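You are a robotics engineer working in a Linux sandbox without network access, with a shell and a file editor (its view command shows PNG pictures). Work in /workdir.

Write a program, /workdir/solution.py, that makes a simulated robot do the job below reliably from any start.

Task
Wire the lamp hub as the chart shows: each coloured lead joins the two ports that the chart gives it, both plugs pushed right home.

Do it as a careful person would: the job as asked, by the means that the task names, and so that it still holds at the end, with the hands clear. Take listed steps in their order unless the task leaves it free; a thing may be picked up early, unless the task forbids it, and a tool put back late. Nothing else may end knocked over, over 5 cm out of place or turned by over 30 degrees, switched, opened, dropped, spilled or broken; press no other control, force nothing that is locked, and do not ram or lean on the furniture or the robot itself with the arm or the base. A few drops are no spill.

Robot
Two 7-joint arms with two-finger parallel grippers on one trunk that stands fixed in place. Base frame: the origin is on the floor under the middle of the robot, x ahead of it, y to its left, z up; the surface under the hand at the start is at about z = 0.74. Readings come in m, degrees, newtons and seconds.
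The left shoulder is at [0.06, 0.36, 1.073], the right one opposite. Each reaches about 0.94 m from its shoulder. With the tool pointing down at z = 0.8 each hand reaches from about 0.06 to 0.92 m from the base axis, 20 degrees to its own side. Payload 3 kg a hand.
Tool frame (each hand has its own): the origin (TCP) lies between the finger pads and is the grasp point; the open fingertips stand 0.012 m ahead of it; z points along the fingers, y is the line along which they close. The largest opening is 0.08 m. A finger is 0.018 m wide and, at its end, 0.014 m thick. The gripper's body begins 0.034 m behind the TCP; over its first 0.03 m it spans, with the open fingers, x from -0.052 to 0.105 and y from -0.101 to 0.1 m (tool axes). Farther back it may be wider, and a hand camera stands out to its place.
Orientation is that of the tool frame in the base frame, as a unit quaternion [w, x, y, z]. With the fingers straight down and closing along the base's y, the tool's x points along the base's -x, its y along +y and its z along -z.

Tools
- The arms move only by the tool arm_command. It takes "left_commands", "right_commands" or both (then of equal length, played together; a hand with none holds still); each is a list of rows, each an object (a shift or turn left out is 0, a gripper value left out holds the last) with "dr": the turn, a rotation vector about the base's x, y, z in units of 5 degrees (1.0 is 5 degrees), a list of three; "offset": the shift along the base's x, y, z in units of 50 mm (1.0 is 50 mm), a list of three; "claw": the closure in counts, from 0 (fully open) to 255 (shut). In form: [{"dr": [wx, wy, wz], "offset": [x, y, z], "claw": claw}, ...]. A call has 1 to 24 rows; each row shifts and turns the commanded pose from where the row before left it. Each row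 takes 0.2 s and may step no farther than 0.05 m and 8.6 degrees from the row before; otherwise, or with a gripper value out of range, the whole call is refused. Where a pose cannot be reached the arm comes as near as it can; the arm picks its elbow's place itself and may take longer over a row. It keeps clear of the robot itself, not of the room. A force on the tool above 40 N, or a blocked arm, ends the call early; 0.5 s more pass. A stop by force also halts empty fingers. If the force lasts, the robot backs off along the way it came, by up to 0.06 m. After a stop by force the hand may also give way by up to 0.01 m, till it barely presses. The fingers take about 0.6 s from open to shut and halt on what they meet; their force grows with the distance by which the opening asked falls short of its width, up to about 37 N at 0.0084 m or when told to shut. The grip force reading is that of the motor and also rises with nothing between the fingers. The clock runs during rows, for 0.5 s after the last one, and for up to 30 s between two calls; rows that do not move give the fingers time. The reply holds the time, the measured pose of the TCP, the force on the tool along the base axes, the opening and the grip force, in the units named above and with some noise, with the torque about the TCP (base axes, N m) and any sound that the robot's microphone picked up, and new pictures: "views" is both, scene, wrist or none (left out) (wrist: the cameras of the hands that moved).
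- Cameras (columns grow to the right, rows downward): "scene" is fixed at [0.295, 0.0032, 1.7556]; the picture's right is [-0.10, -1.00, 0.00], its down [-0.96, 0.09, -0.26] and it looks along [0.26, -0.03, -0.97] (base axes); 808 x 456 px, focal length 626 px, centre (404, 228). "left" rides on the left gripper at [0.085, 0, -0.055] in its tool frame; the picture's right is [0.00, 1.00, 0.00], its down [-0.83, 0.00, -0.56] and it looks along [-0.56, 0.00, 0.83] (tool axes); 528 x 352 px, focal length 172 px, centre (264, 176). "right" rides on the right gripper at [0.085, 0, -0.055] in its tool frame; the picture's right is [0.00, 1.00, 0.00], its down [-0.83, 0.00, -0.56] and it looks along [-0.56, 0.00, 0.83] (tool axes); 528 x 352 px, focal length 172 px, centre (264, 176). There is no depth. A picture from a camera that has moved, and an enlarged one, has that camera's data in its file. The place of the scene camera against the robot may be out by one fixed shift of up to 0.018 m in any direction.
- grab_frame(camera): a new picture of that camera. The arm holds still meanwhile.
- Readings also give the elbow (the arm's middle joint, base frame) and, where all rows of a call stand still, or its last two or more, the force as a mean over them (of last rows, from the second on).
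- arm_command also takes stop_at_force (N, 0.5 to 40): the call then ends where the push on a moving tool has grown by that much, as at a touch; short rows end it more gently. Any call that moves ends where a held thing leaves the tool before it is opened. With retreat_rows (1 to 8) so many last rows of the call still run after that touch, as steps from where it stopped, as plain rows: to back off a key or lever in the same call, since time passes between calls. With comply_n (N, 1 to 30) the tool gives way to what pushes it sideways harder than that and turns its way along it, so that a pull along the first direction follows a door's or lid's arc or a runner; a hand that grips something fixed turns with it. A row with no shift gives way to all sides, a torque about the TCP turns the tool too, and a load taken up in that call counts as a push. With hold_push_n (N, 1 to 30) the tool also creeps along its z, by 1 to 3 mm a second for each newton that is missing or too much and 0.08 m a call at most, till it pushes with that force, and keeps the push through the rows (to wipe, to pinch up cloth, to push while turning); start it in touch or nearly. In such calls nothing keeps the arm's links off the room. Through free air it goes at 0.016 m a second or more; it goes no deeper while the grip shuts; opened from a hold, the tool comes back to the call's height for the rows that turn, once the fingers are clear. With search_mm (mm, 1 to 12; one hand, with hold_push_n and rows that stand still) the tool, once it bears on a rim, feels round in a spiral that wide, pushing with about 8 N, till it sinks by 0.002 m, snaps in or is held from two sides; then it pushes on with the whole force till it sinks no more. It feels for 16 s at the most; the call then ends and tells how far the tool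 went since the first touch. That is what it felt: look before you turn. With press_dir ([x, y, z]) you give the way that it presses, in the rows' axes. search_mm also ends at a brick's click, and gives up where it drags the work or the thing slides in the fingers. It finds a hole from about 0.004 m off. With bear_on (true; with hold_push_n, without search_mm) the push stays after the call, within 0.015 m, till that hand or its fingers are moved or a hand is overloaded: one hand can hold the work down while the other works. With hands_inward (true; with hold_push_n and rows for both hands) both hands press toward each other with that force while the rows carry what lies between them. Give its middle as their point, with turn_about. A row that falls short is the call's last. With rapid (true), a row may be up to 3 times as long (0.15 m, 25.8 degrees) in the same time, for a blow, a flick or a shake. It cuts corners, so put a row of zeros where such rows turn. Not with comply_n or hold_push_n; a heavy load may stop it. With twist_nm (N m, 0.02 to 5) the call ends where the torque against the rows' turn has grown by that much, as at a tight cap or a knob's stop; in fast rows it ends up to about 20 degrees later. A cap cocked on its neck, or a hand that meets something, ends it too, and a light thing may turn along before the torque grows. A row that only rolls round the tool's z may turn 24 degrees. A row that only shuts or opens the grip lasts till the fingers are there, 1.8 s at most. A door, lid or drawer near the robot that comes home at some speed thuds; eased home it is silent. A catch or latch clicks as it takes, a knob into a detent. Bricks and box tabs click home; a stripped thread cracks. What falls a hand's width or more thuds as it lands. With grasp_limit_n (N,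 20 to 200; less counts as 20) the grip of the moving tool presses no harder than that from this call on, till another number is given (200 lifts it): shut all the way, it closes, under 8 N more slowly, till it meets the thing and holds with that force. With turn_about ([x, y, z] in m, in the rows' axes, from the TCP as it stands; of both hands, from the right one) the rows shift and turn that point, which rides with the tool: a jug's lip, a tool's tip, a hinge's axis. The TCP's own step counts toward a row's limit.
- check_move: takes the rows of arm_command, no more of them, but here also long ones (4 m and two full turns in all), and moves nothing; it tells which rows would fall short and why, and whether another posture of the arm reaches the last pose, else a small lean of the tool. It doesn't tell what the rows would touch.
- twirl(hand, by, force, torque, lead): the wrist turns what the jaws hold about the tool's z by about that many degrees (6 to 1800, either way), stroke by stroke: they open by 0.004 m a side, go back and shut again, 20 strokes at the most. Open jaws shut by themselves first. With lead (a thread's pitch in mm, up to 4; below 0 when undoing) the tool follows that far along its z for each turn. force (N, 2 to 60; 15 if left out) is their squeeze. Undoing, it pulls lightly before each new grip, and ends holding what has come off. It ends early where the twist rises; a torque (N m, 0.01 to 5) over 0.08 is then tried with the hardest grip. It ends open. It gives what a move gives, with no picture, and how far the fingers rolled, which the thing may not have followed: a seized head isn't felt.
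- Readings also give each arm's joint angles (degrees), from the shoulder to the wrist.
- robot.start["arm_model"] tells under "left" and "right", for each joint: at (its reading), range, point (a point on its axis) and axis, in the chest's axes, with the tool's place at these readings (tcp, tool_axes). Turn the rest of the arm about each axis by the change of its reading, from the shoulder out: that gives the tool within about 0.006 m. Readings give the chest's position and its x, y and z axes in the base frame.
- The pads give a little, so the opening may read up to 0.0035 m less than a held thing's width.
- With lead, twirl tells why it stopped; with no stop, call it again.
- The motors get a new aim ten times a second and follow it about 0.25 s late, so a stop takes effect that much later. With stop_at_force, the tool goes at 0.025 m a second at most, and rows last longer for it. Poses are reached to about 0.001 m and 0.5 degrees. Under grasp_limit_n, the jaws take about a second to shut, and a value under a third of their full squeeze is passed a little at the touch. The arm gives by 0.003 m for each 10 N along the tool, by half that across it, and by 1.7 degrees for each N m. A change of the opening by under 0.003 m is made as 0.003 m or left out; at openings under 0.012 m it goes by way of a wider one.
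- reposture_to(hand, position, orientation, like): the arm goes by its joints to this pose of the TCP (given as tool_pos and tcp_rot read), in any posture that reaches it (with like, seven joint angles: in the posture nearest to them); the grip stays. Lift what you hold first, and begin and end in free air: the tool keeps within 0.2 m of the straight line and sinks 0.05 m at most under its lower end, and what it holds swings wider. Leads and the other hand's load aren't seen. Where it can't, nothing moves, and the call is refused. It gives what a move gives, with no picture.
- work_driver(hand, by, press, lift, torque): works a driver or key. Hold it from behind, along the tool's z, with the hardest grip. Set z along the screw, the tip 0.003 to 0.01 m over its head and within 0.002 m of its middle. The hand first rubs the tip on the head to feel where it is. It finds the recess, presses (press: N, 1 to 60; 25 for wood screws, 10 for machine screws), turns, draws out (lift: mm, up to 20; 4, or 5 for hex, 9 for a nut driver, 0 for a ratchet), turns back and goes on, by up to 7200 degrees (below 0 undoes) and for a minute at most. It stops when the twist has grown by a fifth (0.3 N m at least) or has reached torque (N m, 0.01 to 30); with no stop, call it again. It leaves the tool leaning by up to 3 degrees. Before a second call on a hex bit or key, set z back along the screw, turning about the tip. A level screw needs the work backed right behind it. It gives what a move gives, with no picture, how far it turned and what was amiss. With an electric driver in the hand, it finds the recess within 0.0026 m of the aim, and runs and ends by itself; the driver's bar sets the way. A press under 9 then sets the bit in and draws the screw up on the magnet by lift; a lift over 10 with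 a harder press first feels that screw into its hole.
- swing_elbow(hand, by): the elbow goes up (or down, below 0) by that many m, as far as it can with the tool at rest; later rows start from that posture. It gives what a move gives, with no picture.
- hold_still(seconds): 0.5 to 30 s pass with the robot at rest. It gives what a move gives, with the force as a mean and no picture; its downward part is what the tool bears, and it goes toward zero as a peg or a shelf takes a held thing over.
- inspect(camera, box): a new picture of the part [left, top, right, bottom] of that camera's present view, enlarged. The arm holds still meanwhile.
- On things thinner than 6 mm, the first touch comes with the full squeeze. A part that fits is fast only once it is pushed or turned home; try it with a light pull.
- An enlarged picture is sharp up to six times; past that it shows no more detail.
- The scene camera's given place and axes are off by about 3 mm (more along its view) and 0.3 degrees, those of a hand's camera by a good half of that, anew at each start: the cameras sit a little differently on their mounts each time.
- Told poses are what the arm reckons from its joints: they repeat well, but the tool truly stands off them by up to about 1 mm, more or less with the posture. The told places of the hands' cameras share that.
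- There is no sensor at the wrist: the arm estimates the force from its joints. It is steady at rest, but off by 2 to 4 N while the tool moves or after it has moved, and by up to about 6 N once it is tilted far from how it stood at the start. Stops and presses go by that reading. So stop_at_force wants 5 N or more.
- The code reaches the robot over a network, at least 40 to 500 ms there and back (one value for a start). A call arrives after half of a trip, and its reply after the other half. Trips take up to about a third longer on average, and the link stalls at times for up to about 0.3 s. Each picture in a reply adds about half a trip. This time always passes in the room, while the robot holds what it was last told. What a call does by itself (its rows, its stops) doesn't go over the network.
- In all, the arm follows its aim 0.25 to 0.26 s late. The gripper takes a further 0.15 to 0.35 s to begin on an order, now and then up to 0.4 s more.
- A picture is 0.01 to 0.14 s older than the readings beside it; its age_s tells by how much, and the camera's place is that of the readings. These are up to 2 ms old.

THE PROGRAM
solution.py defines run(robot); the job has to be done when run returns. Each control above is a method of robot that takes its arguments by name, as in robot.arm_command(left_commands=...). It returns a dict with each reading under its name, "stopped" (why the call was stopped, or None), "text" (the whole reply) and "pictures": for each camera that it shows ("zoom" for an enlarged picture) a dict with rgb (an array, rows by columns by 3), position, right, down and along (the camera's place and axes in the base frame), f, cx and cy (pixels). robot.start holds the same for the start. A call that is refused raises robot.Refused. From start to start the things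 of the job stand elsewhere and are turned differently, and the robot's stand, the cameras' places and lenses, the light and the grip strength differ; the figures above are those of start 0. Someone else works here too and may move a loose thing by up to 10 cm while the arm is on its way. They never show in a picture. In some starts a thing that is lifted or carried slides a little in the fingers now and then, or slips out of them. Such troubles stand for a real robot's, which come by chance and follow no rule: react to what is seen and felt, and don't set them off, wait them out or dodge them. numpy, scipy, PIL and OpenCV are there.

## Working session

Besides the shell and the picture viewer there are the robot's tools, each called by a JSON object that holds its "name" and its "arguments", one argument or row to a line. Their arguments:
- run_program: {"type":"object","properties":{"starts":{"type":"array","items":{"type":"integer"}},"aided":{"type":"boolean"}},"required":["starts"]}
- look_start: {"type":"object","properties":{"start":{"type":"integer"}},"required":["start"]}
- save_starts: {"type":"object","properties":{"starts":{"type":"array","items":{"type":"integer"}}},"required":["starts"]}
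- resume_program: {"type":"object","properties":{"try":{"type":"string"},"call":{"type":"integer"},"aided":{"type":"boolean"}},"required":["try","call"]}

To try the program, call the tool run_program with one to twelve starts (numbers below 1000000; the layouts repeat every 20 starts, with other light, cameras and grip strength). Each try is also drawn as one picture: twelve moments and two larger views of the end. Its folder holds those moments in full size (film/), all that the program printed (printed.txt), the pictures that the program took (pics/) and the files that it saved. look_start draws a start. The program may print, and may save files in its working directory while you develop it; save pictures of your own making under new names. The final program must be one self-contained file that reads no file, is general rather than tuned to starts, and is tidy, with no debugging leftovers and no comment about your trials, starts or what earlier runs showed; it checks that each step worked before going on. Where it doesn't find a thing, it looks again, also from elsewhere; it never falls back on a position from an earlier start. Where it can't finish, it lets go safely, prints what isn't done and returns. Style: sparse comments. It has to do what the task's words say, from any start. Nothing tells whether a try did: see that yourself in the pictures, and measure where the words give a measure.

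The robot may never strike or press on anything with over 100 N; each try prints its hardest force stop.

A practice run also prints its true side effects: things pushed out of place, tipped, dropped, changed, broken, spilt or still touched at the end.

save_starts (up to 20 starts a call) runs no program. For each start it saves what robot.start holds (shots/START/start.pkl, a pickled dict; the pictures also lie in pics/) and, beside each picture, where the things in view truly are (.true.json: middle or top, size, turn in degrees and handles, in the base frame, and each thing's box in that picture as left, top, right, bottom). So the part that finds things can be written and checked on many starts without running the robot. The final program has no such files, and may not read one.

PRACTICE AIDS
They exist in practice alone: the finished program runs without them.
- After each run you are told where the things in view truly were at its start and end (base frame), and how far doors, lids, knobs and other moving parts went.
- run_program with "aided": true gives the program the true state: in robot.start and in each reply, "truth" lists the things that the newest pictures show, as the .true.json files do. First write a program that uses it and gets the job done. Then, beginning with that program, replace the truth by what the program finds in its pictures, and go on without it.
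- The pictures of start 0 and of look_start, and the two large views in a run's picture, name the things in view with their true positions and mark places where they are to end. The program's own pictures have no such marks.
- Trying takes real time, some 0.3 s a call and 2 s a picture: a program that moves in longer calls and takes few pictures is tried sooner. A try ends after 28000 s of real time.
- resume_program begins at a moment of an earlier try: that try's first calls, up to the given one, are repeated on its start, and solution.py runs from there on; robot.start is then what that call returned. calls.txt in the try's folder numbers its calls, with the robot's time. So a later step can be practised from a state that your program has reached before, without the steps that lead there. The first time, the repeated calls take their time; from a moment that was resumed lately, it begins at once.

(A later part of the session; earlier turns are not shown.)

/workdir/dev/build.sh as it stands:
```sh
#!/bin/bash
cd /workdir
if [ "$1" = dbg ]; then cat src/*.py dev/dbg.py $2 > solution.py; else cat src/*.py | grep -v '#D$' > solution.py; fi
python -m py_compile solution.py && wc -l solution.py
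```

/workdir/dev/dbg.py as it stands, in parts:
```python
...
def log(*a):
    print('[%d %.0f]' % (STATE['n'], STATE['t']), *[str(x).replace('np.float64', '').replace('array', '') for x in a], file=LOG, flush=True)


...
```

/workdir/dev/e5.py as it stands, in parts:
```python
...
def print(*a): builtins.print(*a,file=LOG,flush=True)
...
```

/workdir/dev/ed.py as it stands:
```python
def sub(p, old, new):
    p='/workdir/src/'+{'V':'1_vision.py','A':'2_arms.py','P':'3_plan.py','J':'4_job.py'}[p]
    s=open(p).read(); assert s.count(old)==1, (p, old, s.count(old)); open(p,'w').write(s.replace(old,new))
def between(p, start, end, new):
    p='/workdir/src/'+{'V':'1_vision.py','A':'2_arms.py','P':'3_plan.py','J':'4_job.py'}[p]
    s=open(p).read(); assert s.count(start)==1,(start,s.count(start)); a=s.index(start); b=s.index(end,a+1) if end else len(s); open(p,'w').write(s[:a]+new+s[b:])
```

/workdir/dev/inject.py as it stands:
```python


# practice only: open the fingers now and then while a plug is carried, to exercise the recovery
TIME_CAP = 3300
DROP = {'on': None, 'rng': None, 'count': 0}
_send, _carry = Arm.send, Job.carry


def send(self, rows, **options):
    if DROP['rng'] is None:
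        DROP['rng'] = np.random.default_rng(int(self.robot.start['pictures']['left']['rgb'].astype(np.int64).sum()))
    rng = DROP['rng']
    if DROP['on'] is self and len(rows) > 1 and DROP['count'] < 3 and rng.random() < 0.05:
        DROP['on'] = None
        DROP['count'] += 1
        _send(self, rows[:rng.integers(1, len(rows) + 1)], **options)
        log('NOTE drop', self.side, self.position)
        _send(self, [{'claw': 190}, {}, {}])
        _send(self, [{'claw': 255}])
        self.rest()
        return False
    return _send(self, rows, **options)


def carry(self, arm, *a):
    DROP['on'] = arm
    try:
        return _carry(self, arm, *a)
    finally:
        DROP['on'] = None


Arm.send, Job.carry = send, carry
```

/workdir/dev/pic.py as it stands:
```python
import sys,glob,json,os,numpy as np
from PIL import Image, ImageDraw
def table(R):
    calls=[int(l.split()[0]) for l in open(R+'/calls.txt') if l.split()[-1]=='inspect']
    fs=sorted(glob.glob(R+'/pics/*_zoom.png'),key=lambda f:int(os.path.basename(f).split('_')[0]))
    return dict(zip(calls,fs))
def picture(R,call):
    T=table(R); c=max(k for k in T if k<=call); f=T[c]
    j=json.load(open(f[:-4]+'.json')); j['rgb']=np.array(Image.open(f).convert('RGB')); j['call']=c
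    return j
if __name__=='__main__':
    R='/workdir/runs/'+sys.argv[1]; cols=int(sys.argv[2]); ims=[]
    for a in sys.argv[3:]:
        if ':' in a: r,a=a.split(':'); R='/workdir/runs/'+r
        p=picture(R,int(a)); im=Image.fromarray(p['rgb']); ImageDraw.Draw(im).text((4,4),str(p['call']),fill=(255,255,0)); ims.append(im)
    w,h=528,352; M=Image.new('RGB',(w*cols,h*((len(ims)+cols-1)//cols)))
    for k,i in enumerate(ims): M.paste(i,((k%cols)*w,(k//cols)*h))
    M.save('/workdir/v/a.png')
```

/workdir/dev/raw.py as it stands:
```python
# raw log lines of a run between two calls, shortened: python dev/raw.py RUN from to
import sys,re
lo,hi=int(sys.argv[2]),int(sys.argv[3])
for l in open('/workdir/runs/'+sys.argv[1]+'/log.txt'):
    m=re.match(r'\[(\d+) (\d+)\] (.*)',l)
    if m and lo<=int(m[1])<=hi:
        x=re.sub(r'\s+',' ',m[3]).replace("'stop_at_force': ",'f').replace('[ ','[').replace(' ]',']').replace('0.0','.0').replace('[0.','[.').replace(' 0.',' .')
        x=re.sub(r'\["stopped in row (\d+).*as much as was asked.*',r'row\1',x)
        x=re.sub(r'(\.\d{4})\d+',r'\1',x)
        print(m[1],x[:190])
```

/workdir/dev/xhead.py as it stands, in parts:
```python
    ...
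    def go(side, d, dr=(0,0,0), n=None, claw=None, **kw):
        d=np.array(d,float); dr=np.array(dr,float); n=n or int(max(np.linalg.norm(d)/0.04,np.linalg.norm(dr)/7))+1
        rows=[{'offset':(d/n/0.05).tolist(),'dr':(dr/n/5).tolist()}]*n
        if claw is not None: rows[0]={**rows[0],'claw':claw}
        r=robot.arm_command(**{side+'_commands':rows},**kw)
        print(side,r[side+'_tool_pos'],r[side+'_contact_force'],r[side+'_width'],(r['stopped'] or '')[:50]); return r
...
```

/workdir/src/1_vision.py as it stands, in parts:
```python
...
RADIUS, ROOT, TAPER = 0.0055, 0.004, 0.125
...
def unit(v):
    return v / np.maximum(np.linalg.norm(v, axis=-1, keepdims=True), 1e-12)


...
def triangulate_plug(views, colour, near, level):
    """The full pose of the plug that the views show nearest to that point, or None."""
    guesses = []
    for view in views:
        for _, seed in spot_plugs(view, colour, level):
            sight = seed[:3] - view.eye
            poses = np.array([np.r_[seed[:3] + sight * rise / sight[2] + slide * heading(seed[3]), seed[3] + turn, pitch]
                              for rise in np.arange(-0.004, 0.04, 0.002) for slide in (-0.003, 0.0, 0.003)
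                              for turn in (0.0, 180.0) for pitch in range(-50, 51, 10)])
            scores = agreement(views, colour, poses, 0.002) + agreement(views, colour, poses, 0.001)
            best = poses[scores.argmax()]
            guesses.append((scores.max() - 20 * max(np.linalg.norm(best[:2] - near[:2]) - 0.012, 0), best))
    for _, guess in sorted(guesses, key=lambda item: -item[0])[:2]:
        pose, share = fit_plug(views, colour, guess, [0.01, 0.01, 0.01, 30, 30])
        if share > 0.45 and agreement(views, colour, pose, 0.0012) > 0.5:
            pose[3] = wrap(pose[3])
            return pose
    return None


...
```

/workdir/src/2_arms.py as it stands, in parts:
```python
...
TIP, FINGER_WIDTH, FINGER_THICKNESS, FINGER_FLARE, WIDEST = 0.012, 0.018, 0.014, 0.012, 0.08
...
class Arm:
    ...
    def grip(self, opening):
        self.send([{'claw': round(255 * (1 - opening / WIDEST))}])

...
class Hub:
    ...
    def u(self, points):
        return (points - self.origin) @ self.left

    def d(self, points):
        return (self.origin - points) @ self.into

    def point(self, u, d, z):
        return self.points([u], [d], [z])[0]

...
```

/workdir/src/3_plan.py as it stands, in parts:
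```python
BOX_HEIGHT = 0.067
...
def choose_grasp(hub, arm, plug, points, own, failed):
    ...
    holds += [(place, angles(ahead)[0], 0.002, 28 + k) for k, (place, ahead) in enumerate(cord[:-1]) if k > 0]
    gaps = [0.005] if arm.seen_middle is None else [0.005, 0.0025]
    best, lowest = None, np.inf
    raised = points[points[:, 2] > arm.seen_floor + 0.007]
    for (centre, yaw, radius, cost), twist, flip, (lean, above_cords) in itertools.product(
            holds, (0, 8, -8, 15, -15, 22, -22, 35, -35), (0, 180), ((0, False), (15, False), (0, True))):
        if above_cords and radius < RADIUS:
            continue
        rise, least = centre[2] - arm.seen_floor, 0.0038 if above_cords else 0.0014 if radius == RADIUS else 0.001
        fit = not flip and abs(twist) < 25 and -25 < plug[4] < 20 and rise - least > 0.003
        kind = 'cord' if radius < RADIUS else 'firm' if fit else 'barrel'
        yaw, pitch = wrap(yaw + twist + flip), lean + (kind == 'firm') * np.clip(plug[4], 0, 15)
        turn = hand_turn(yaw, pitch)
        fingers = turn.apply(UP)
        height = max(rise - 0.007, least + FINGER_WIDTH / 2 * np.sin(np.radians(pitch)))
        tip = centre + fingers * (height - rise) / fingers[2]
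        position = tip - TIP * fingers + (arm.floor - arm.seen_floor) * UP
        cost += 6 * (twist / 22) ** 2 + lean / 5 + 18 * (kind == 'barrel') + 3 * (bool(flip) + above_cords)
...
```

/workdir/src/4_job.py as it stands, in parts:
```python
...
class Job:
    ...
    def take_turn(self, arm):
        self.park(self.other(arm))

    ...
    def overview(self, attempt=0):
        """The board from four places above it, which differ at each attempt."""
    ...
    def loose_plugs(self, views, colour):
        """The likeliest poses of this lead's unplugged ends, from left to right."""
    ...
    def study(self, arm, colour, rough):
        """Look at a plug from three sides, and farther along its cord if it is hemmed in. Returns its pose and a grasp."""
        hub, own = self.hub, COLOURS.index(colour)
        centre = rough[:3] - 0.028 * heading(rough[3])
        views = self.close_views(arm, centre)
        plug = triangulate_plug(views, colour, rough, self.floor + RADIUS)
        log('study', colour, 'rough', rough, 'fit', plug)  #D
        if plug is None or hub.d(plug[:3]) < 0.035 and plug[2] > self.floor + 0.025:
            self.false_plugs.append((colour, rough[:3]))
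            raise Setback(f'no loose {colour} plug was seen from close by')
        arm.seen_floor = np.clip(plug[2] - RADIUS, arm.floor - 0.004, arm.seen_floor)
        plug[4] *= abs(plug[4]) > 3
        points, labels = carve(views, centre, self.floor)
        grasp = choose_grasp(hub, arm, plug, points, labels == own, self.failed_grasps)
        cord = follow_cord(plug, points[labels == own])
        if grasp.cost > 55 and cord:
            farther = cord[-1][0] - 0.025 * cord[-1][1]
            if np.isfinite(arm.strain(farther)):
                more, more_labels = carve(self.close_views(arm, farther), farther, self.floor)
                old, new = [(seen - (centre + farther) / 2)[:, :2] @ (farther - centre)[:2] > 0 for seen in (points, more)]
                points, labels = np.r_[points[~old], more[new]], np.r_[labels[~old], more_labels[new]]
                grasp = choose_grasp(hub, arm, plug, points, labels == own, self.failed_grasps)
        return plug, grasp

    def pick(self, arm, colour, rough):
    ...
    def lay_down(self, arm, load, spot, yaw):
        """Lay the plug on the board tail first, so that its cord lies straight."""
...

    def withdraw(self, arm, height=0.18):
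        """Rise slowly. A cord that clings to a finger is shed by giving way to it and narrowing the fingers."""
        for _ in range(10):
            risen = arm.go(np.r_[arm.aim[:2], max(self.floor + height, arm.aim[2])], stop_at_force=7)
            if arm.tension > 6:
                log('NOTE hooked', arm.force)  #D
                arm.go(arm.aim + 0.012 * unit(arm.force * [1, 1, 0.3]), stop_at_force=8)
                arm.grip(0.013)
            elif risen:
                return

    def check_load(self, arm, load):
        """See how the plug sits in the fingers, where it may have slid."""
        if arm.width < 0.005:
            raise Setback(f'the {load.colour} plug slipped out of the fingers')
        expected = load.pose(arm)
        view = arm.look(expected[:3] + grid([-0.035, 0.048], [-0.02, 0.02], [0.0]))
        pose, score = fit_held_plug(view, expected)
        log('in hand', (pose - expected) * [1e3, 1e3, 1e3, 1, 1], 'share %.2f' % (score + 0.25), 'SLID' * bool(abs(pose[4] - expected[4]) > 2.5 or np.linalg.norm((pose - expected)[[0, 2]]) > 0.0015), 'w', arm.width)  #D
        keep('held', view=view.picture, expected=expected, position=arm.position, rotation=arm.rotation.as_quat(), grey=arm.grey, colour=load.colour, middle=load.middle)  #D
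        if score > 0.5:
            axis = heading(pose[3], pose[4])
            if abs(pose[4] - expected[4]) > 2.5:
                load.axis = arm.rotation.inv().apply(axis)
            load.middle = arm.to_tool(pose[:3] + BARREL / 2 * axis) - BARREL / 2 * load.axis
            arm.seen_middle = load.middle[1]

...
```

```bash
cd /workdir; python dev/raw.py 016_start168 135 166 | cut -c1-230; echo ...; python dev/raw.py 016_start168 304 336 | cut -c1-230; python dev/top4.py 3 016_start168:107 135 159 179 304 336 351 1374 1446
```

```text
135 hub at [1.4 -0.4 .] score .77
135 loose yellow [((0.91), 253, 55, 66), ((0.82), 253, 56, 56), ((0.8), 148, 199, 160), ((0.69), 255, 58, 44), ((0.63), 144, 113, 16), ((0.62), 128, 38, -11), ((0.46), 239, 66, -130), ((0.45), 1
135 MOVE yellow (253, 55, 66) left port 1 cost 2.6
136  > right at [.4181 -0.5504 1.0003] F [1.1 .8 -0.1] w .0 
137  > left at [.6233 .2955 .8508] F [.3 -0.5 -0.7] w .0 
139  > left at [.6238 .1945 .8503] F [. .6 .5] w .0 
141  > left at [.6781 .2442 .8506] F [-0.7 -1. -0.3] w .0 
142 study yellow rough [.62 .27 .7556 66. .] fit [.6191 .2732 .7583 48.853 -19.895]
142 grasp Grasp(position=([.5798, .2204, .7894]), yaw=(59.6731), pitch=(.0), opening=(.0140), kind='cord', cost=(35.0157)) cost 35.0 cord 16 d .056
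143  > left at [.5791 .2203 .8455] F [1.1 .5 -0.2] w .0 
144  > left {f10} at [.5792 .2206 .8397] F [.3 -1.2 .5] w .0 
145  > left {f9} at [.58 .22 .8029] F [.1 -0.6 .] w .0 
146  > left at [.58 .22 .803] F [. -0.6 .1] w .0139 
147  > left {f10} at [.5802 .2201 .7892] F [-0.3 -0.2 .2] w .0139 
148  > left at [.5802 .2201 .7893] F [-0.3 -0.2 .3] w .0029 
148 gripped .0029 Load(colour='yellow', middle=([-.0654, -.0068, .0311]), axis=([-0.9228, -0.1774, .3421]), kind='cord') z -.0001
148 drag [-65.9094 10.7772 -0.]
148 NOTE hop
149  > left {f8} at [.514 .23 .7889] F [. .2 1.] w .0029 
150  > left at [.5142 .2301 .7895] F [-0.6 . .7] w .0199 
151  > left {f7} at [.5141 .2306 .9301] F [.8 -1. -0.2] w .0199 
152  > left at [.4945 .3171 1.0006] F [1.1 -1.5 -1.1] w .0031 
153  > right at [.4932 -.0858 1.0003] F [.1 .5 -1.6] w .0 
156  > right at [.4932 -0.2841 1.0004] F [-0.8 -0.4 -0.7] w .0 
157  > left at [.4942 .117 1.0002] F [-0.5 . .2] w .0031 
159 hub at [. -0.7 .] score .97
159 loose yellow [((0.66), 183, 70, 109), ((0.61), 131, 92, 162), ((0.58), 136, 66, -100), ((0.47), 195, 48, 100), ((0.38), 199, 40, 117), ((0.35), 230, 45, -102), ((0.21), 139, 25, -148), ((0.1
159 MOVE yellow (183, 70, 109) left port 1 cost 2.7
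160  > right at [.4182 -0.5512 1.0003] F [.6 1. -0.7] w .0 
161  > left at [.6292 .2226 .8502] F [.2 -0.5 -0.3] w .0031 
163  > left at [.6285 .1237 .8505] F [.4 . .7] w .0031 
165  > left at [.6836 .1737 .8512] F [-0.7 -0.6 -0.6] w .0031 
166 study yellow rough [.6053 .2 .7556 109.3333 .] fit None
166 SETBACK no loose yellow plug was seen from close by
...
304 hub at [.3 -0.7 .] score .97
304 loose yellow [((0.64), 131, 63, -183), ((0.42), 151, 37, 0), ((0.34), 167, 19, -32), ((0.3), 223, 30, 92), ((0.27), 268, 33, 100), ((0.22), 139, 19, 24), ((0.12), 200, 30, -89), ((0.1), 179,
304 MOVE yellow (131, 63, -183) right (-99, 118) cost 5.5
305  > left at [.4202 .5481 .9964] F [9. -16.2 -4.3] w .0 
306  > left at [.4201 .5492 .9992] F [11.1 -19.4 -6.8] w .0 
307  > right at [.6369 .1789 .8503] F [-0.4 -0.9 -0.4] w .0 
309  > right at [.6544 .0967 .8507] F [-0.6 .1 -1.1] w .0 
311  > right at [.6828 .1254 .8503] F [-0.2 -1.2 -0.8] w .0 
312 study yellow rough [.612 .1472 .7556 -183. .] fit [.6148 .227 .7829 -4.772 2.0753]
312 grasp Grasp(position=([.6158, .2269, .7839]), yaw=(-4.7720), pitch=(.0), opening=(.021), kind='firm', cost=(26.4775)) cost 26.5 cord 0 d .061
313  > right at [.6144 .2269 .8458] F [.3 -1.5 -1.1] w .0 
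314  > right {f10} at [.6145 .2267 .834] F [.9 .4 .3] w .0 
315 last look [.9336 -0.5905 .0084 3.9909 -.0016] share .80
316  > right {f9} at [.6145 .2266 .8341] F [.8 .4 .3] w .0 ['right hand out of reach, approached as far as the arm can: row 1 (row 1: the arm is stretched; short by .02 m and .0 degrees)']
317  > right {f9} at [.6142 .2251 .8223] F [.7 -0.4 -1.6] w .0 ['right hand out of reach, approached as far as the arm can: row 1 (row 1: the arm is stretched; short by .024 m and .0 degrees)']
317 SETBACK the right hand fell short
318  > right {f7} at [.6136 .2237 .9298] F [-0.9 .2 -1.5] w .0 
319  > right at [.495 -.0344 1.0008] F [.9 -0.2 -1.2] w .0 
320  > left at [.4939 .3699 1.0046] F [.3 .6 1.1] w .0 
321  > left at [.4957 .3659 .9999] F [-0.6 -0.5 .6] w .0 
324  > right at [.4937 -0.2239 1.] F [1. 1.1 -0.3] w .0 
325 unwound right [28. -11. -11. 142. -3. 48. 20.] [16. -10. 2. 142. 1. 48. 17.] [-.0001 . .0001]
326  > left at [.4948 .1757 1.0001] F [.9 -0.1 .3] w .0 
328 hub at [63.9228 41.9877 1.5] score .73
329  > left at [.4453 .4246 1.0003] F [.2 -1.6 .4] w .0 
330  > right at [.4545 .0275 1.0005] F [.5 -0.3 -0.3] w .0 
333  > right at [.4588 -0.1623 .9999] F [.2 .8 -0.9] w .0 
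334  > left at [.4485 .2363 .9998] F [1. -0.5 1.7] w .0 
336 hub at [65.1962 43.0214 1.5] score .75
336 loose yellow [((0.69), 186, 53, -112), ((0.57), 328, 138, -180), ((0.56), 376, 68, 65), ((0.53), 320, 156, 60), ((0.53), 388, 52, -156), ((0.48), 295, 168, -108), ((0.4), 184, 26, -61), ((0.
336 MOVE yellow (186, 53, -112) left port 1 cost 2.7
```

View /workdir/v/a.png

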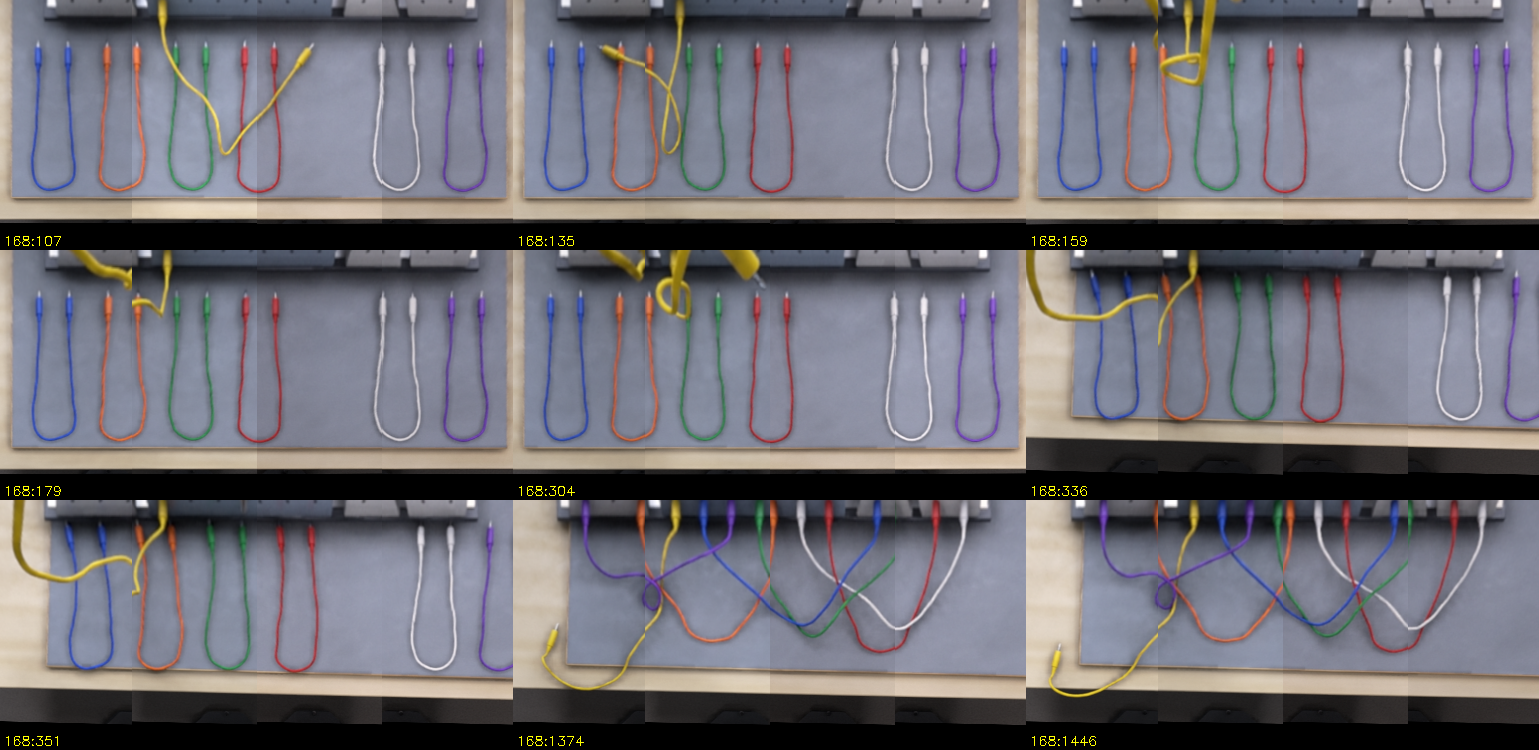

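```bash
cd /workdir; python dev/pic.py 016_start168 3 138 140 142 154 158 162; cat dev/xhead.py; cat dev/last.py
```

```text
import numpy as np
from scipy.spatial.transform import Rotation
def run(robot):
    def go(side, d, dr=(0,0,0), n=None, claw=None, **kw):
        d=np.array(d,float); dr=np.array(dr,float); n=n or int(max(np.linalg.norm(d)/0.04,np.linalg.norm(dr)/7))+1
        rows=[{'offset':(d/n/0.05).tolist(),'dr':(dr/n/5).tolist()}]*n
        if claw is not None: rows[0]={**rows[0],'claw':claw}
        r=robot.arm_command(**{side+'_commands':rows},**kw)
        print(side,r[side+'_tool_pos'],r[side+'_contact_force'],r[side+'_width'],(r['stopped'] or '')[:50]); return r
    s=robot.start
import glob,os,sys
from PIL import Image
R=sorted(glob.glob('/workdir/runs/*'))[-1] if len(sys.argv)<4 else '/workdir/runs/'+sys.argv[3]; n,c=int(sys.argv[1]),int(sys.argv[2])
fs=sorted(glob.glob(R+'/pics/*.png'),key=lambda f:int(os.path.basename(f).split('_')[0]))[-n:]
M=Image.new('RGB',(528*c,352*((n+c-1)//c)))
for k,f in enumerate(fs): M.paste(Image.open(f).resize((528,352)),((k%c)*528,(k//c)*352))
M.save('/workdir/v/a.png')
```

View /workdir/v/a.png

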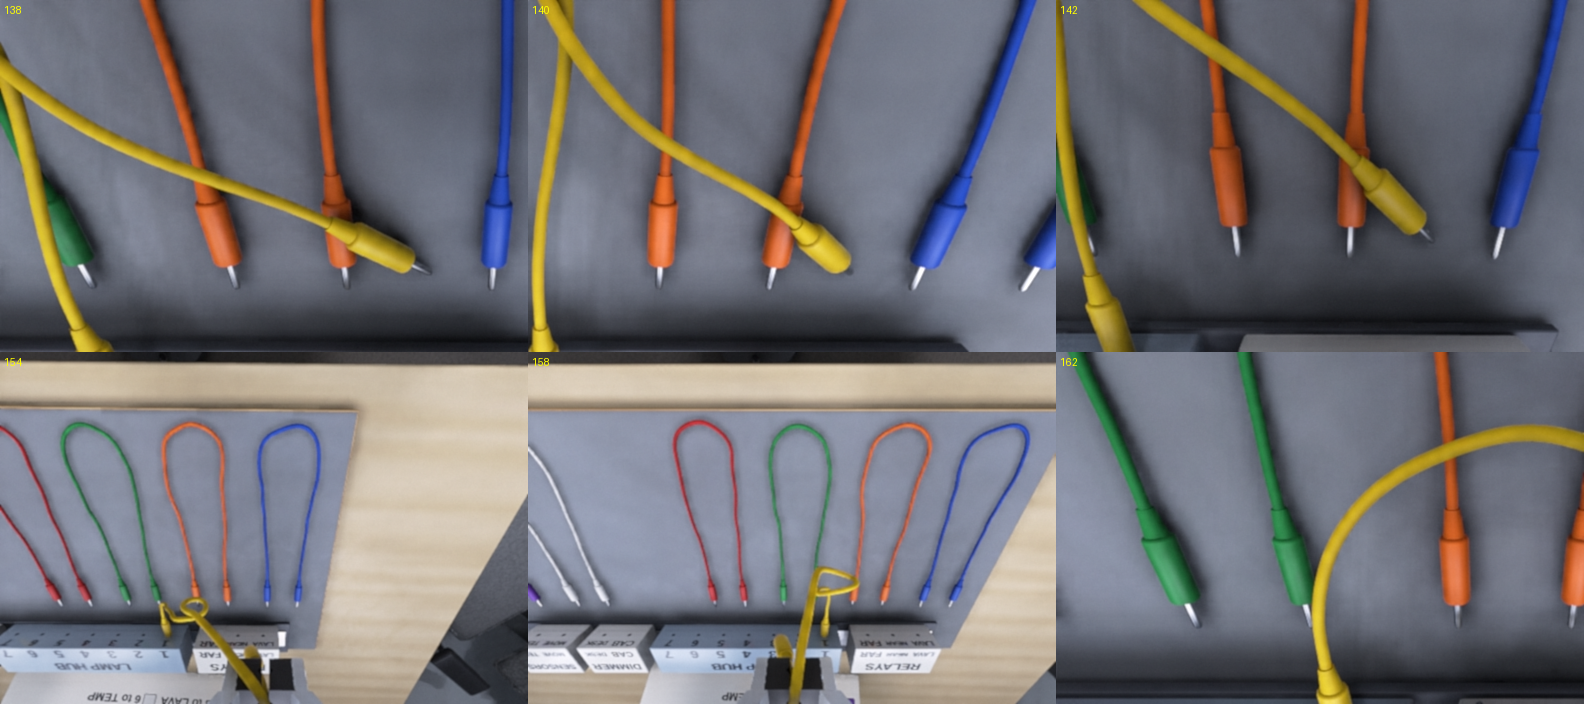

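```bash
cd /workdir; cp dev/xhead.py solution.py; cat >> solution.py <<'EOF'
    go('left',[0,0,0],claw=255)
    robot.grab_frame(camera='left')
    for k in range(3):
        go('left',[0,0,-0.08])
        go('left',[0,0,0],claw=64)
        robot.grab_frame(camera='left')
        go('left',[0,0,0.08],stop_at_force=7)
        r=go('left',[0,0,0],claw=255)
        robot.grab_frame(camera='left')
        if r['left_width']<0.001: break
EOF
```

```text
(no output)
```

{"name": "resume_program", "arguments": {
  "try": "016_start168",
  "call": 151
}}

```text
start 168: the program ran to its end; ended at 268 s after 8 calls; force stops 0; side effects: none; picture: runs/017_start168/film.png
truly, at the start (base frame, m): yellow lead middle [0.487, -0.097, 0.752]; yellow jack plug middle [0.614, -0.073, 0.755], turned -90.0 degrees; yellow jack plug middle [0.613, -0.121, 0.755], turned -90.0 degrees; blue lead middle [0.488, 0.343, 0.752]; blue jack plug middle [0.615, 0.367, 0.755], turned -90.0 degrees; blue jack plug middle [0.614, 0.319, 0.755], turned -90.0 degrees; purple lead middle [0.487, -0.317, 0.752]; purple jack plug middle [0.613, -0.293, 0.755], turned -90.0 degrees; purple jack plug middle [0.613, -0.341, 0.755], turned -90.0 degrees; green lead middle [0.488, 0.123, 0.752]; green jack plug middle [0.614, 0.147, 0.755], turned -90.0 degrees; green jack plug middle [0.614, 0.099, 0.755], turned -90.0 degrees; orange lead middle [0.488, 0.233, 0.752]; orange jack plug middle [0.614, 0.257, 0.755], turned -90.0 degrees; orange jack plug middle [0.614, 0.209, 0.755], turned -90.0 degrees; white lead middle [0.487, -0.207, 0.752]
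truly, at the end (base frame, m): yellow lead middle [0.532, 0.17, 0.774]; yellow jack plug middle [0.564, 0.258, 0.761], turned 94.0 degrees; yellow jack plug middle [0.662, 0.163, 0.786], turned -90.0 degrees; blue lead middle [0.488, 0.343, 0.752]; blue jack plug middle [0.615, 0.367, 0.755], turned -90.0 degrees; blue jack plug middle [0.615, 0.319, 0.755], turned -90.0 degrees; purple lead middle [0.487, -0.317, 0.752]; purple jack plug middle [0.613, -0.293, 0.755], turned -90.0 degrees; purple jack plug middle [0.613, -0.341, 0.755], turned -90.0 degrees; green lead middle [0.488, 0.123, 0.752]; green jack plug middle [0.614, 0.147, 0.755], turned -90.0 degrees; green jack plug middle [0.614, 0.099, 0.755], turned -90.0 degrees; orange lead middle [0.488, 0.233, 0.752]; orange jack plug middle [0.614, 0.256, 0.756], turned -90.0 degrees; orange jack plug middle [0.614, 0.209, 0.756], turned -90.0 degrees; white lead middle [0.487, -0.207, 0.752]
left [0.514, 0.2307, 0.9301] [0.8, -1.0, 0.1] 0.0029 
left [0.5149, 0.2301, 0.85] [0.1, -0.5, 0.3] 0.0029 
left [0.5148, 0.2302, 0.8499] [0.2, -0.4, 0.2] 0.0598 
left [0.514, 0.2304, 0.93] [1.3, -0.4, -1.0] 0.0598 
left [0.514, 0.2303, 0.93] [1.2, -0.5, -0.9] 0.0
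```

```bash
cd /workdir; dev/build.sh; python dev/raw.py 016_start168 166 172 | cut -c1-200; grep -E "study yellow" runs/016_start168/log.txt | tail -22 | head -5 | cut -c1-200;  python dev/raw.py 016_start168 1020 1030 | cut -c1-200; python dev/raw.py 016_start168 1105 1119 | cut -c1-220; python dev/sum.py '016_start171' 700 1100 | cut -c1-200;  python dev/sum.py '016_start167' 100 420 | cut -c1-200
```

```text
1420 solution.py
166 study yellow rough [.6053 .2 .7556 109.3333 .] fit None
166 SETBACK no loose yellow plug was seen from close by
167  > left {f10} at [.5843 .1737 .8504] F [.3 -1.1 .3] w .0031 
168  > left {f10} at [.5548 .1776 .8506] F [1.4 -0.1 .3] w .0031 
169  > left {f7} at [.5556 .178 .7772] F [1.5 -0.6 1.5] w .0031 STOP row9
170  > left at [.5546 .1781 .7761] F [1. -1.2 .6] w .0202 
171  > left {f7} at [.5541 .1783 .9294] F [.1 -0.4 -0.2] w .0202 
172  > left at [.4939 .3669 .9988] F [1.1 -1.6 -0.5] w .0 
[281 471] study yellow rough [   0.5973    0.165     0.7556 -165.3333    0.    ] fit None
[296 495] study yellow rough [   0.629     0.158     0.7556 -188.        0.    ] fit [0.6618 0.1633 0.7848 1.5069 0.4313]
[312 522] study yellow rough [   0.612     0.1472    0.7556 -183.        0.    ] fit [ 0.6148  0.227   0.7829 -4.772   2.0753]
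[343 567] study yellow rough [   0.574     0.266     0.7556 -112.        0.    ] fit [0.6143 0.2263 0.7848 1.4745 2.7151]
[1381 2347] study yellow rough [  0.4305   0.436    0.7556 -20.       0.    ] fit [  0.4353   0.4376   0.7436 -18.6329  -3.1573]
1020  > left at [.506 .3776 .7777] F [1. .2 .7] w .0211 
1021  > left {f10} at [.506 .3773 .7638] F [1.5 -0.2 1.] w .0211 
1022  > left at [.5059 .3774 .7638] F [1.5 -0.1 1.1] w .0096 
1022 gripped .0096 Load(colour='blue', middle=([-.002 , .0004, .0105]), axis=([-1. , .0049, -.0041]), kind='firm') z .0003
1023  > left {f8} at [.4774 .3674 .8506] F [.8 -0.3 -1.2] w .0096 
1024  > left {f8} at [.427 -.0374 .8508] F [1.2 -0.2 -0.5] w .0096 
1025  > left {f8} at [.4273 -.0377 .8055] F [.4 -0.9 .6] w .0096 
1026  > left {f7} at [.4078 -.0304 .7655] F [1.2 -0.7 .] w .0096 
1027  > left at [.4078 -.0304 .7655] F [1.3 -0.7 .] w .0197 
1028  > left {f7} at [.4076 -.0306 .9301] F [1.6 -1.1 -0.2] w .0197 ['heard: thud']
1029  > left at [.4404 .3886 1.0003] F [1.2 -0.7 .1] w .0 
1030 unwound left [8. -24. -12. 154. -6. 50. 1.] [-30. -26. 26. 154. 14. 51. -15.] [.0003 -.0003 .0001]
1105  > right at [.4113 .095 .7804] F [1.3 . -1.4] w .0211 
1106  > right {f10} at [.4115 .0952 .7669] F [.9 -0.7 -0.8] w .0211 
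1107  > right at [.4114 .0952 .7669] F [.5 -0.7 -0.8] w .0101 
1107 gripped .0101 Load(colour='blue', middle=([.0017, .0009, .0105]), axis=([.9536, .0319, .2992]), kind='barrel') z .0013
1108  > right {f8} at [.4055 .1241 .8515] F [1.1 -1. -1.2] w .0101 
1109  > right {f8} at [.3911 .1289 .8515] F [1.4 -0.8 -2.] w .0101 
1110  > right {f8} at [.3919 .1283 .8065] F [.7 -0.6 -0.5] w .0101 
1111  > right {f7} at [.4033 .1132 .767] F [1.1 . .2] w .0101 STOP row16
1112  > right at [.4033 .1131 .7668] F [1.3 -0.3 .6] w .0202 
1113  > right {f7} at [.4036 .1133 .93] F [.6 -0.5 -2.5] w .0202 
1114  > right at [.4508 -.0118 1.0002] F [.5 -0.1 -2.2] w .0096 
1115  > left at [.442 .3913 1.0001] F [-0.3 -0.3 .9] w .0 
1118  > right at [.456 -0.2119 1.0005] F [. .2 -2.3] w .0002 STOP ['heard: thud', 'stopped in row 6 (right hand): the held thing left the tool; the commanded pose is now the measured one']
1118 SETBACK the right hand was stopped: stopped in row 6 (right hand): the held thing left the tool; the commanded pose is now the measured one
1119  > left at [.4404 .4409 1.0005] F [1.4 -2. 1.1] w .0 
===== 016_start171 nograsp
714 1494s NOTE drop right [ 0.6816 -0.1112  0.8177] **the blue plug slipped out of the fingers@716
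726 blue (-162,57,-53) R P10 nograsp {3 -0 1 0 -4 0.92} 18N g10:-0.3
775 purple (-308,70,1) R (-250,212) nograsp got-cord
799 purple (-322,132,-9) R (-250,212) nograsp
827 purple (-355,74,-1) R (-24,188) nograsp
855 purple (-237,198,-58) L P5 nograsp 11N g5:-1.1
904 purple (60,32,-4) L P0 **no loose purple plug was seen from close by@911
920 purple (46,100,-44) L P0 nograsp nograsp got-cord
939 1967s NOTE hop
953 purple (69,60,-41) L P0 nograsp **the left hand was stopped: stopped in row 2 (left hand): the f@964
973 purple (69,53,-36) L P0 nograsp got-cord
986 2060s NOTE hop
998 purple (50,112,20) L P0 nograsp got-cord
1023 purple (59,151,74) L P0 nograsp got-cord
1047 purple (19,177,74) L P0 nograsp 16N g0:-0.5 g0:0.2 g1:-0.3 g2:0.1  hub at [ 0.0028 -9.4     0.15  ] score 0.95
===== 016_start167
105 yellow (-74,62,-36) L P1 nograsp
121 206s NOTE drop left [0.594  0.1377 0.8507] **the yellow plug slipped out of the fingers@123
132 yellow (167,41,73) L P1 nograsp got-cord
145 245s NOTE hop
157 yellow (175,42,78) L P1 nograsp got-cord **the fingers did not shut on the yellow plug alone@172
182 yellow (175,42,74) L P1 nograsp got-cord
195 331s NOTE hop
208 yellow (130,71,-164) L P1 nograsp got-cord
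221 375s NOTE hop
233 yellow (161,52,-152) L P1 nograsp got-cord
246 416s NOTE hop
260 yellow (143,31,28) L P1 nograsp got-cord
273 462s NOTE hop
287 yellow (126,60,-152) L P1 **no loose yellow plug was seen from close by@294
302 yellow (134,30,28) L P1 nograsp got-cord
315 535s NOTE hop
326 yellow (170,121,128) L P1 nograsp got-barrel
355 yellow (168,133,48) L P1 nograsp {-2 -1 0 0 1 1.07} 9N g1:0.2
398 white (-249,61,0) R P13 nograsp  hub at [ 0.3 -0.3  0. ] score 0.95
```

```bash
cd /workdir; python - <<'EOF'
import re,glob,numpy as np
v=[]
for f in glob.glob('runs/01[256]*/log.txt'):
    t=open(f).read()
    fl=[float(x) for x in re.findall(r'floor \w+ .* True ([\d.]+)',t)]
    for m in re.finditer(r'study \w+ rough .* fit \[\s*(\S+)\s+(\S+)\s+(\S+)',t):
        v.append((float(m[3])-0.0055-np.mean(fl),f[5:17]))
v.sort(); print([(round(a*1e3,1),b) for a,b in v[:30]]); print(np.percentile([a for a,_ in v],[5,25,50,75,95]))
EOF
```

```text
[(np.float64(-12.9), '016_start168'), (np.float64(-12.1), '016_start168'), (np.float64(-12.0), '016_start168'), (np.float64(-11.9), '016_start168'), (np.float64(-11.7), '016_start168'), (np.float64(-11.5), '016_start168'), (np.float64(-4.5), '015_start155'), (np.float64(-4.3), '015_start155'), (np.float64(-4.2), '015_start146'), (np.float64(-4.2), '015_start155'), (np.float64(-4.2), '012_start121'), (np.float64(-4.1), '012_start126'), (np.float64(-4.1), '015_start146'), (np.float64(-4.0), '012_start121'), (np.float64(-4.0), '012_start121'), (np.float64(-4.0), '012_start120'), (np.float64(-4.0), '012_start120'), (np.float64(-4.0), '015_start146'), (np.float64(-4.0), '015_start155'), (np.float64(-4.0), '012_start121'), (np.float64(-3.9), '015_start155'), (np.float64(-3.9), '012_start121'), (np.float64(-3.8), '012_start126'), (np.float64(-3.8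), '012_start126'), (np.float64(-3.8), '012_start126'), (np.float64(-3.8), '015_start155'), (np.float64(-3.8), '012_start121'), (np.float64(-3.8), '012_start121'), (np.float64(-3.7), '012_start121'), (np.float64(-3.6), '012_start122')]
[-0.0034325 -0.00165   -0.0005     0.00115    0.00335  ]
```

```bash
cd /workdir/dev; python - <<'EOF'
from ed import *
between('J','    def withdraw(self, arm, height=0.18):','    def check_load(self',
'''    def withdraw(self, arm, height=0.18):
        """Rise slowly, and shut the fingers on the way to feel that they are empty.

        A cord that pulls is shed by giving way to it, and what is wedged between the fingers by opening them wide."""
        level = low = self.floor + 0.075
        for _ in range(12):
            risen = arm.go(np.r_[arm.aim[:2], max(level, arm.aim[2])], stop_at_force=7)
            if arm.tension > 6:
                log('NOTE hooked', arm.force)  #D
                arm.go(arm.aim + 0.012 * unit(arm.force * [1, 1, 0.3]), stop_at_force=8)
                arm.grip(0.013)
            elif risen:
                arm.grip(0.0)
                if arm.width > 0.001:
                    log('NOTE clings', arm.width)  #D
                    arm.go(np.r_[arm.aim[:2], low], stop_at_force=7)
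                    arm.grip(0.06)
                    height = max(height, 0.14)
                elif level >= self.floor + height:
                    return
                level = self.floor + height

''')
sub('J','''        arm.seen_floor = np.clip(plug[2] - RADIUS, arm.floor - 0.004, arm.seen_floor)
''','''        on_board = plug[2] - RADIUS > min(arm.seen_floor, arm.floor) - 0.006
        if on_board:
            arm.seen_floor = np.clip(plug[2] - RADIUS, arm.floor - 0.005, arm.seen_floor)
''')
sub('P','''        rise, least = centre[2] - arm.seen_floor, 0.0038 if above_cords else 0.0014 if radius == RADIUS else 0.001
''','''        rise = centre[2] - (arm.seen_floor if centre[2] > arm.seen_floor else min(arm.seen_floor, plug[2] - RADIUS))
        least = 0.0038 if above_cords else 0.0014 if radius == RADIUS else 0.001
''')
sub('V','np.arange(-0.004, 0.04, 0.002) for slide','np.arange(-0.012, 0.04, 0.002) for slide')
EOF
cat ed.py; grep -n "def withdraw" -A26 ../src/4_job.py
```

```text
def sub(p, old, new):
    p='/workdir/src/'+{'V':'1_vision.py','A':'2_arms.py','P':'3_plan.py','J':'4_job.py'}[p]
    s=open(p).read(); assert s.count(old)==1, (p, old, s.count(old)); open(p,'w').write(s.replace(old,new))
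def between(p, start, end, new):
    p='/workdir/src/'+{'V':'1_vision.py','A':'2_arms.py','P':'3_plan.py','J':'4_job.py'}[p]
    s=open(p).read(); assert s.count(start)==1,(start,s.count(start)); a=s.index(start); b=s.index(end,a+1) if end else len(s); open(p,'w').write(s[:a]+new+s[b:])
312:    def withdraw(self, arm, height=0.18):
313-        """Rise slowly, and shut the fingers on the way to feel that they are empty.
314-
315-        A cord that pulls is shed by giving way to it, and what is wedged between the fingers by opening them wide."""
316-        level = low = self.floor + 0.075
317-        for _ in range(12):
318-            risen = arm.go(np.r_[arm.aim[:2], max(level, arm.aim[2])], stop_at_force=7)
319-            if arm.tension > 6:
320-                log('NOTE hooked', arm.force)  #D
321-                arm.go(arm.aim + 0.012 * unit(arm.force * [1, 1, 0.3]), stop_at_force=8)
322-                arm.grip(0.013)
323-            elif risen:
324-                arm.grip(0.0)
325-                if arm.width > 0.001:
326-                    log('NOTE clings', arm.width)  #D
327-                    arm.go(np.r_[arm.aim[:2], low], stop_at_force=7)
328-                    arm.grip(0.06)
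329-                    height = max(height, 0.14)
330-                elif level >= self.floor + height:
331-                    return
332-                level = self.floor + height
333-
334-    def check_load(self, arm, load):
335-        """See how the plug sits in the fingers, where it may have slid."""
336-        if arm.width < 0.005:
337-            raise Setback(f'the {load.colour} plug slipped out of the fingers')
338-        expected = load.pose(arm)
```

```bash
cd /workdir/dev; python - <<'EOF'
from ed import *
sub('J','level = low = self.floor + 0.075','level = low = self.floor + BOX_HEIGHT + TIP + 0.003')
EOF
cat >> inject.py <<'EOF'
_wire = Job.wire


def wire(self, colour):
    if 'off' not in DROP:
        DROP['off'] = DROP['rng'].random() < 0.45
        if DROP['off']:
            DROP['count'] += 3
            arm, rng = self.arms[0], DROP['rng']
            plugs = self.loose_plugs(self.overview(), 'blue')
            self.take_turn(arm)
            load = self.pick(arm, 'blue', plugs[0])
            spot = self.hub.point(rng.uniform(0.405, 0.435), rng.uniform(0.07, 0.16), self.floor)
            log('NOTE off board', self.hub.u(spot), self.hub.d(spot))
            self.lay_down(arm, load, spot, self.hub.yaw + rng.uniform(-10, 30))
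            self.failed_grasps.pop()
            DROP['count'] -= 2
    return _wire(self, colour)


Job.wire = wire
EOF
cd ..; dev/build.sh dbg dev/inject.py
```

```text
1581 solution.py
```

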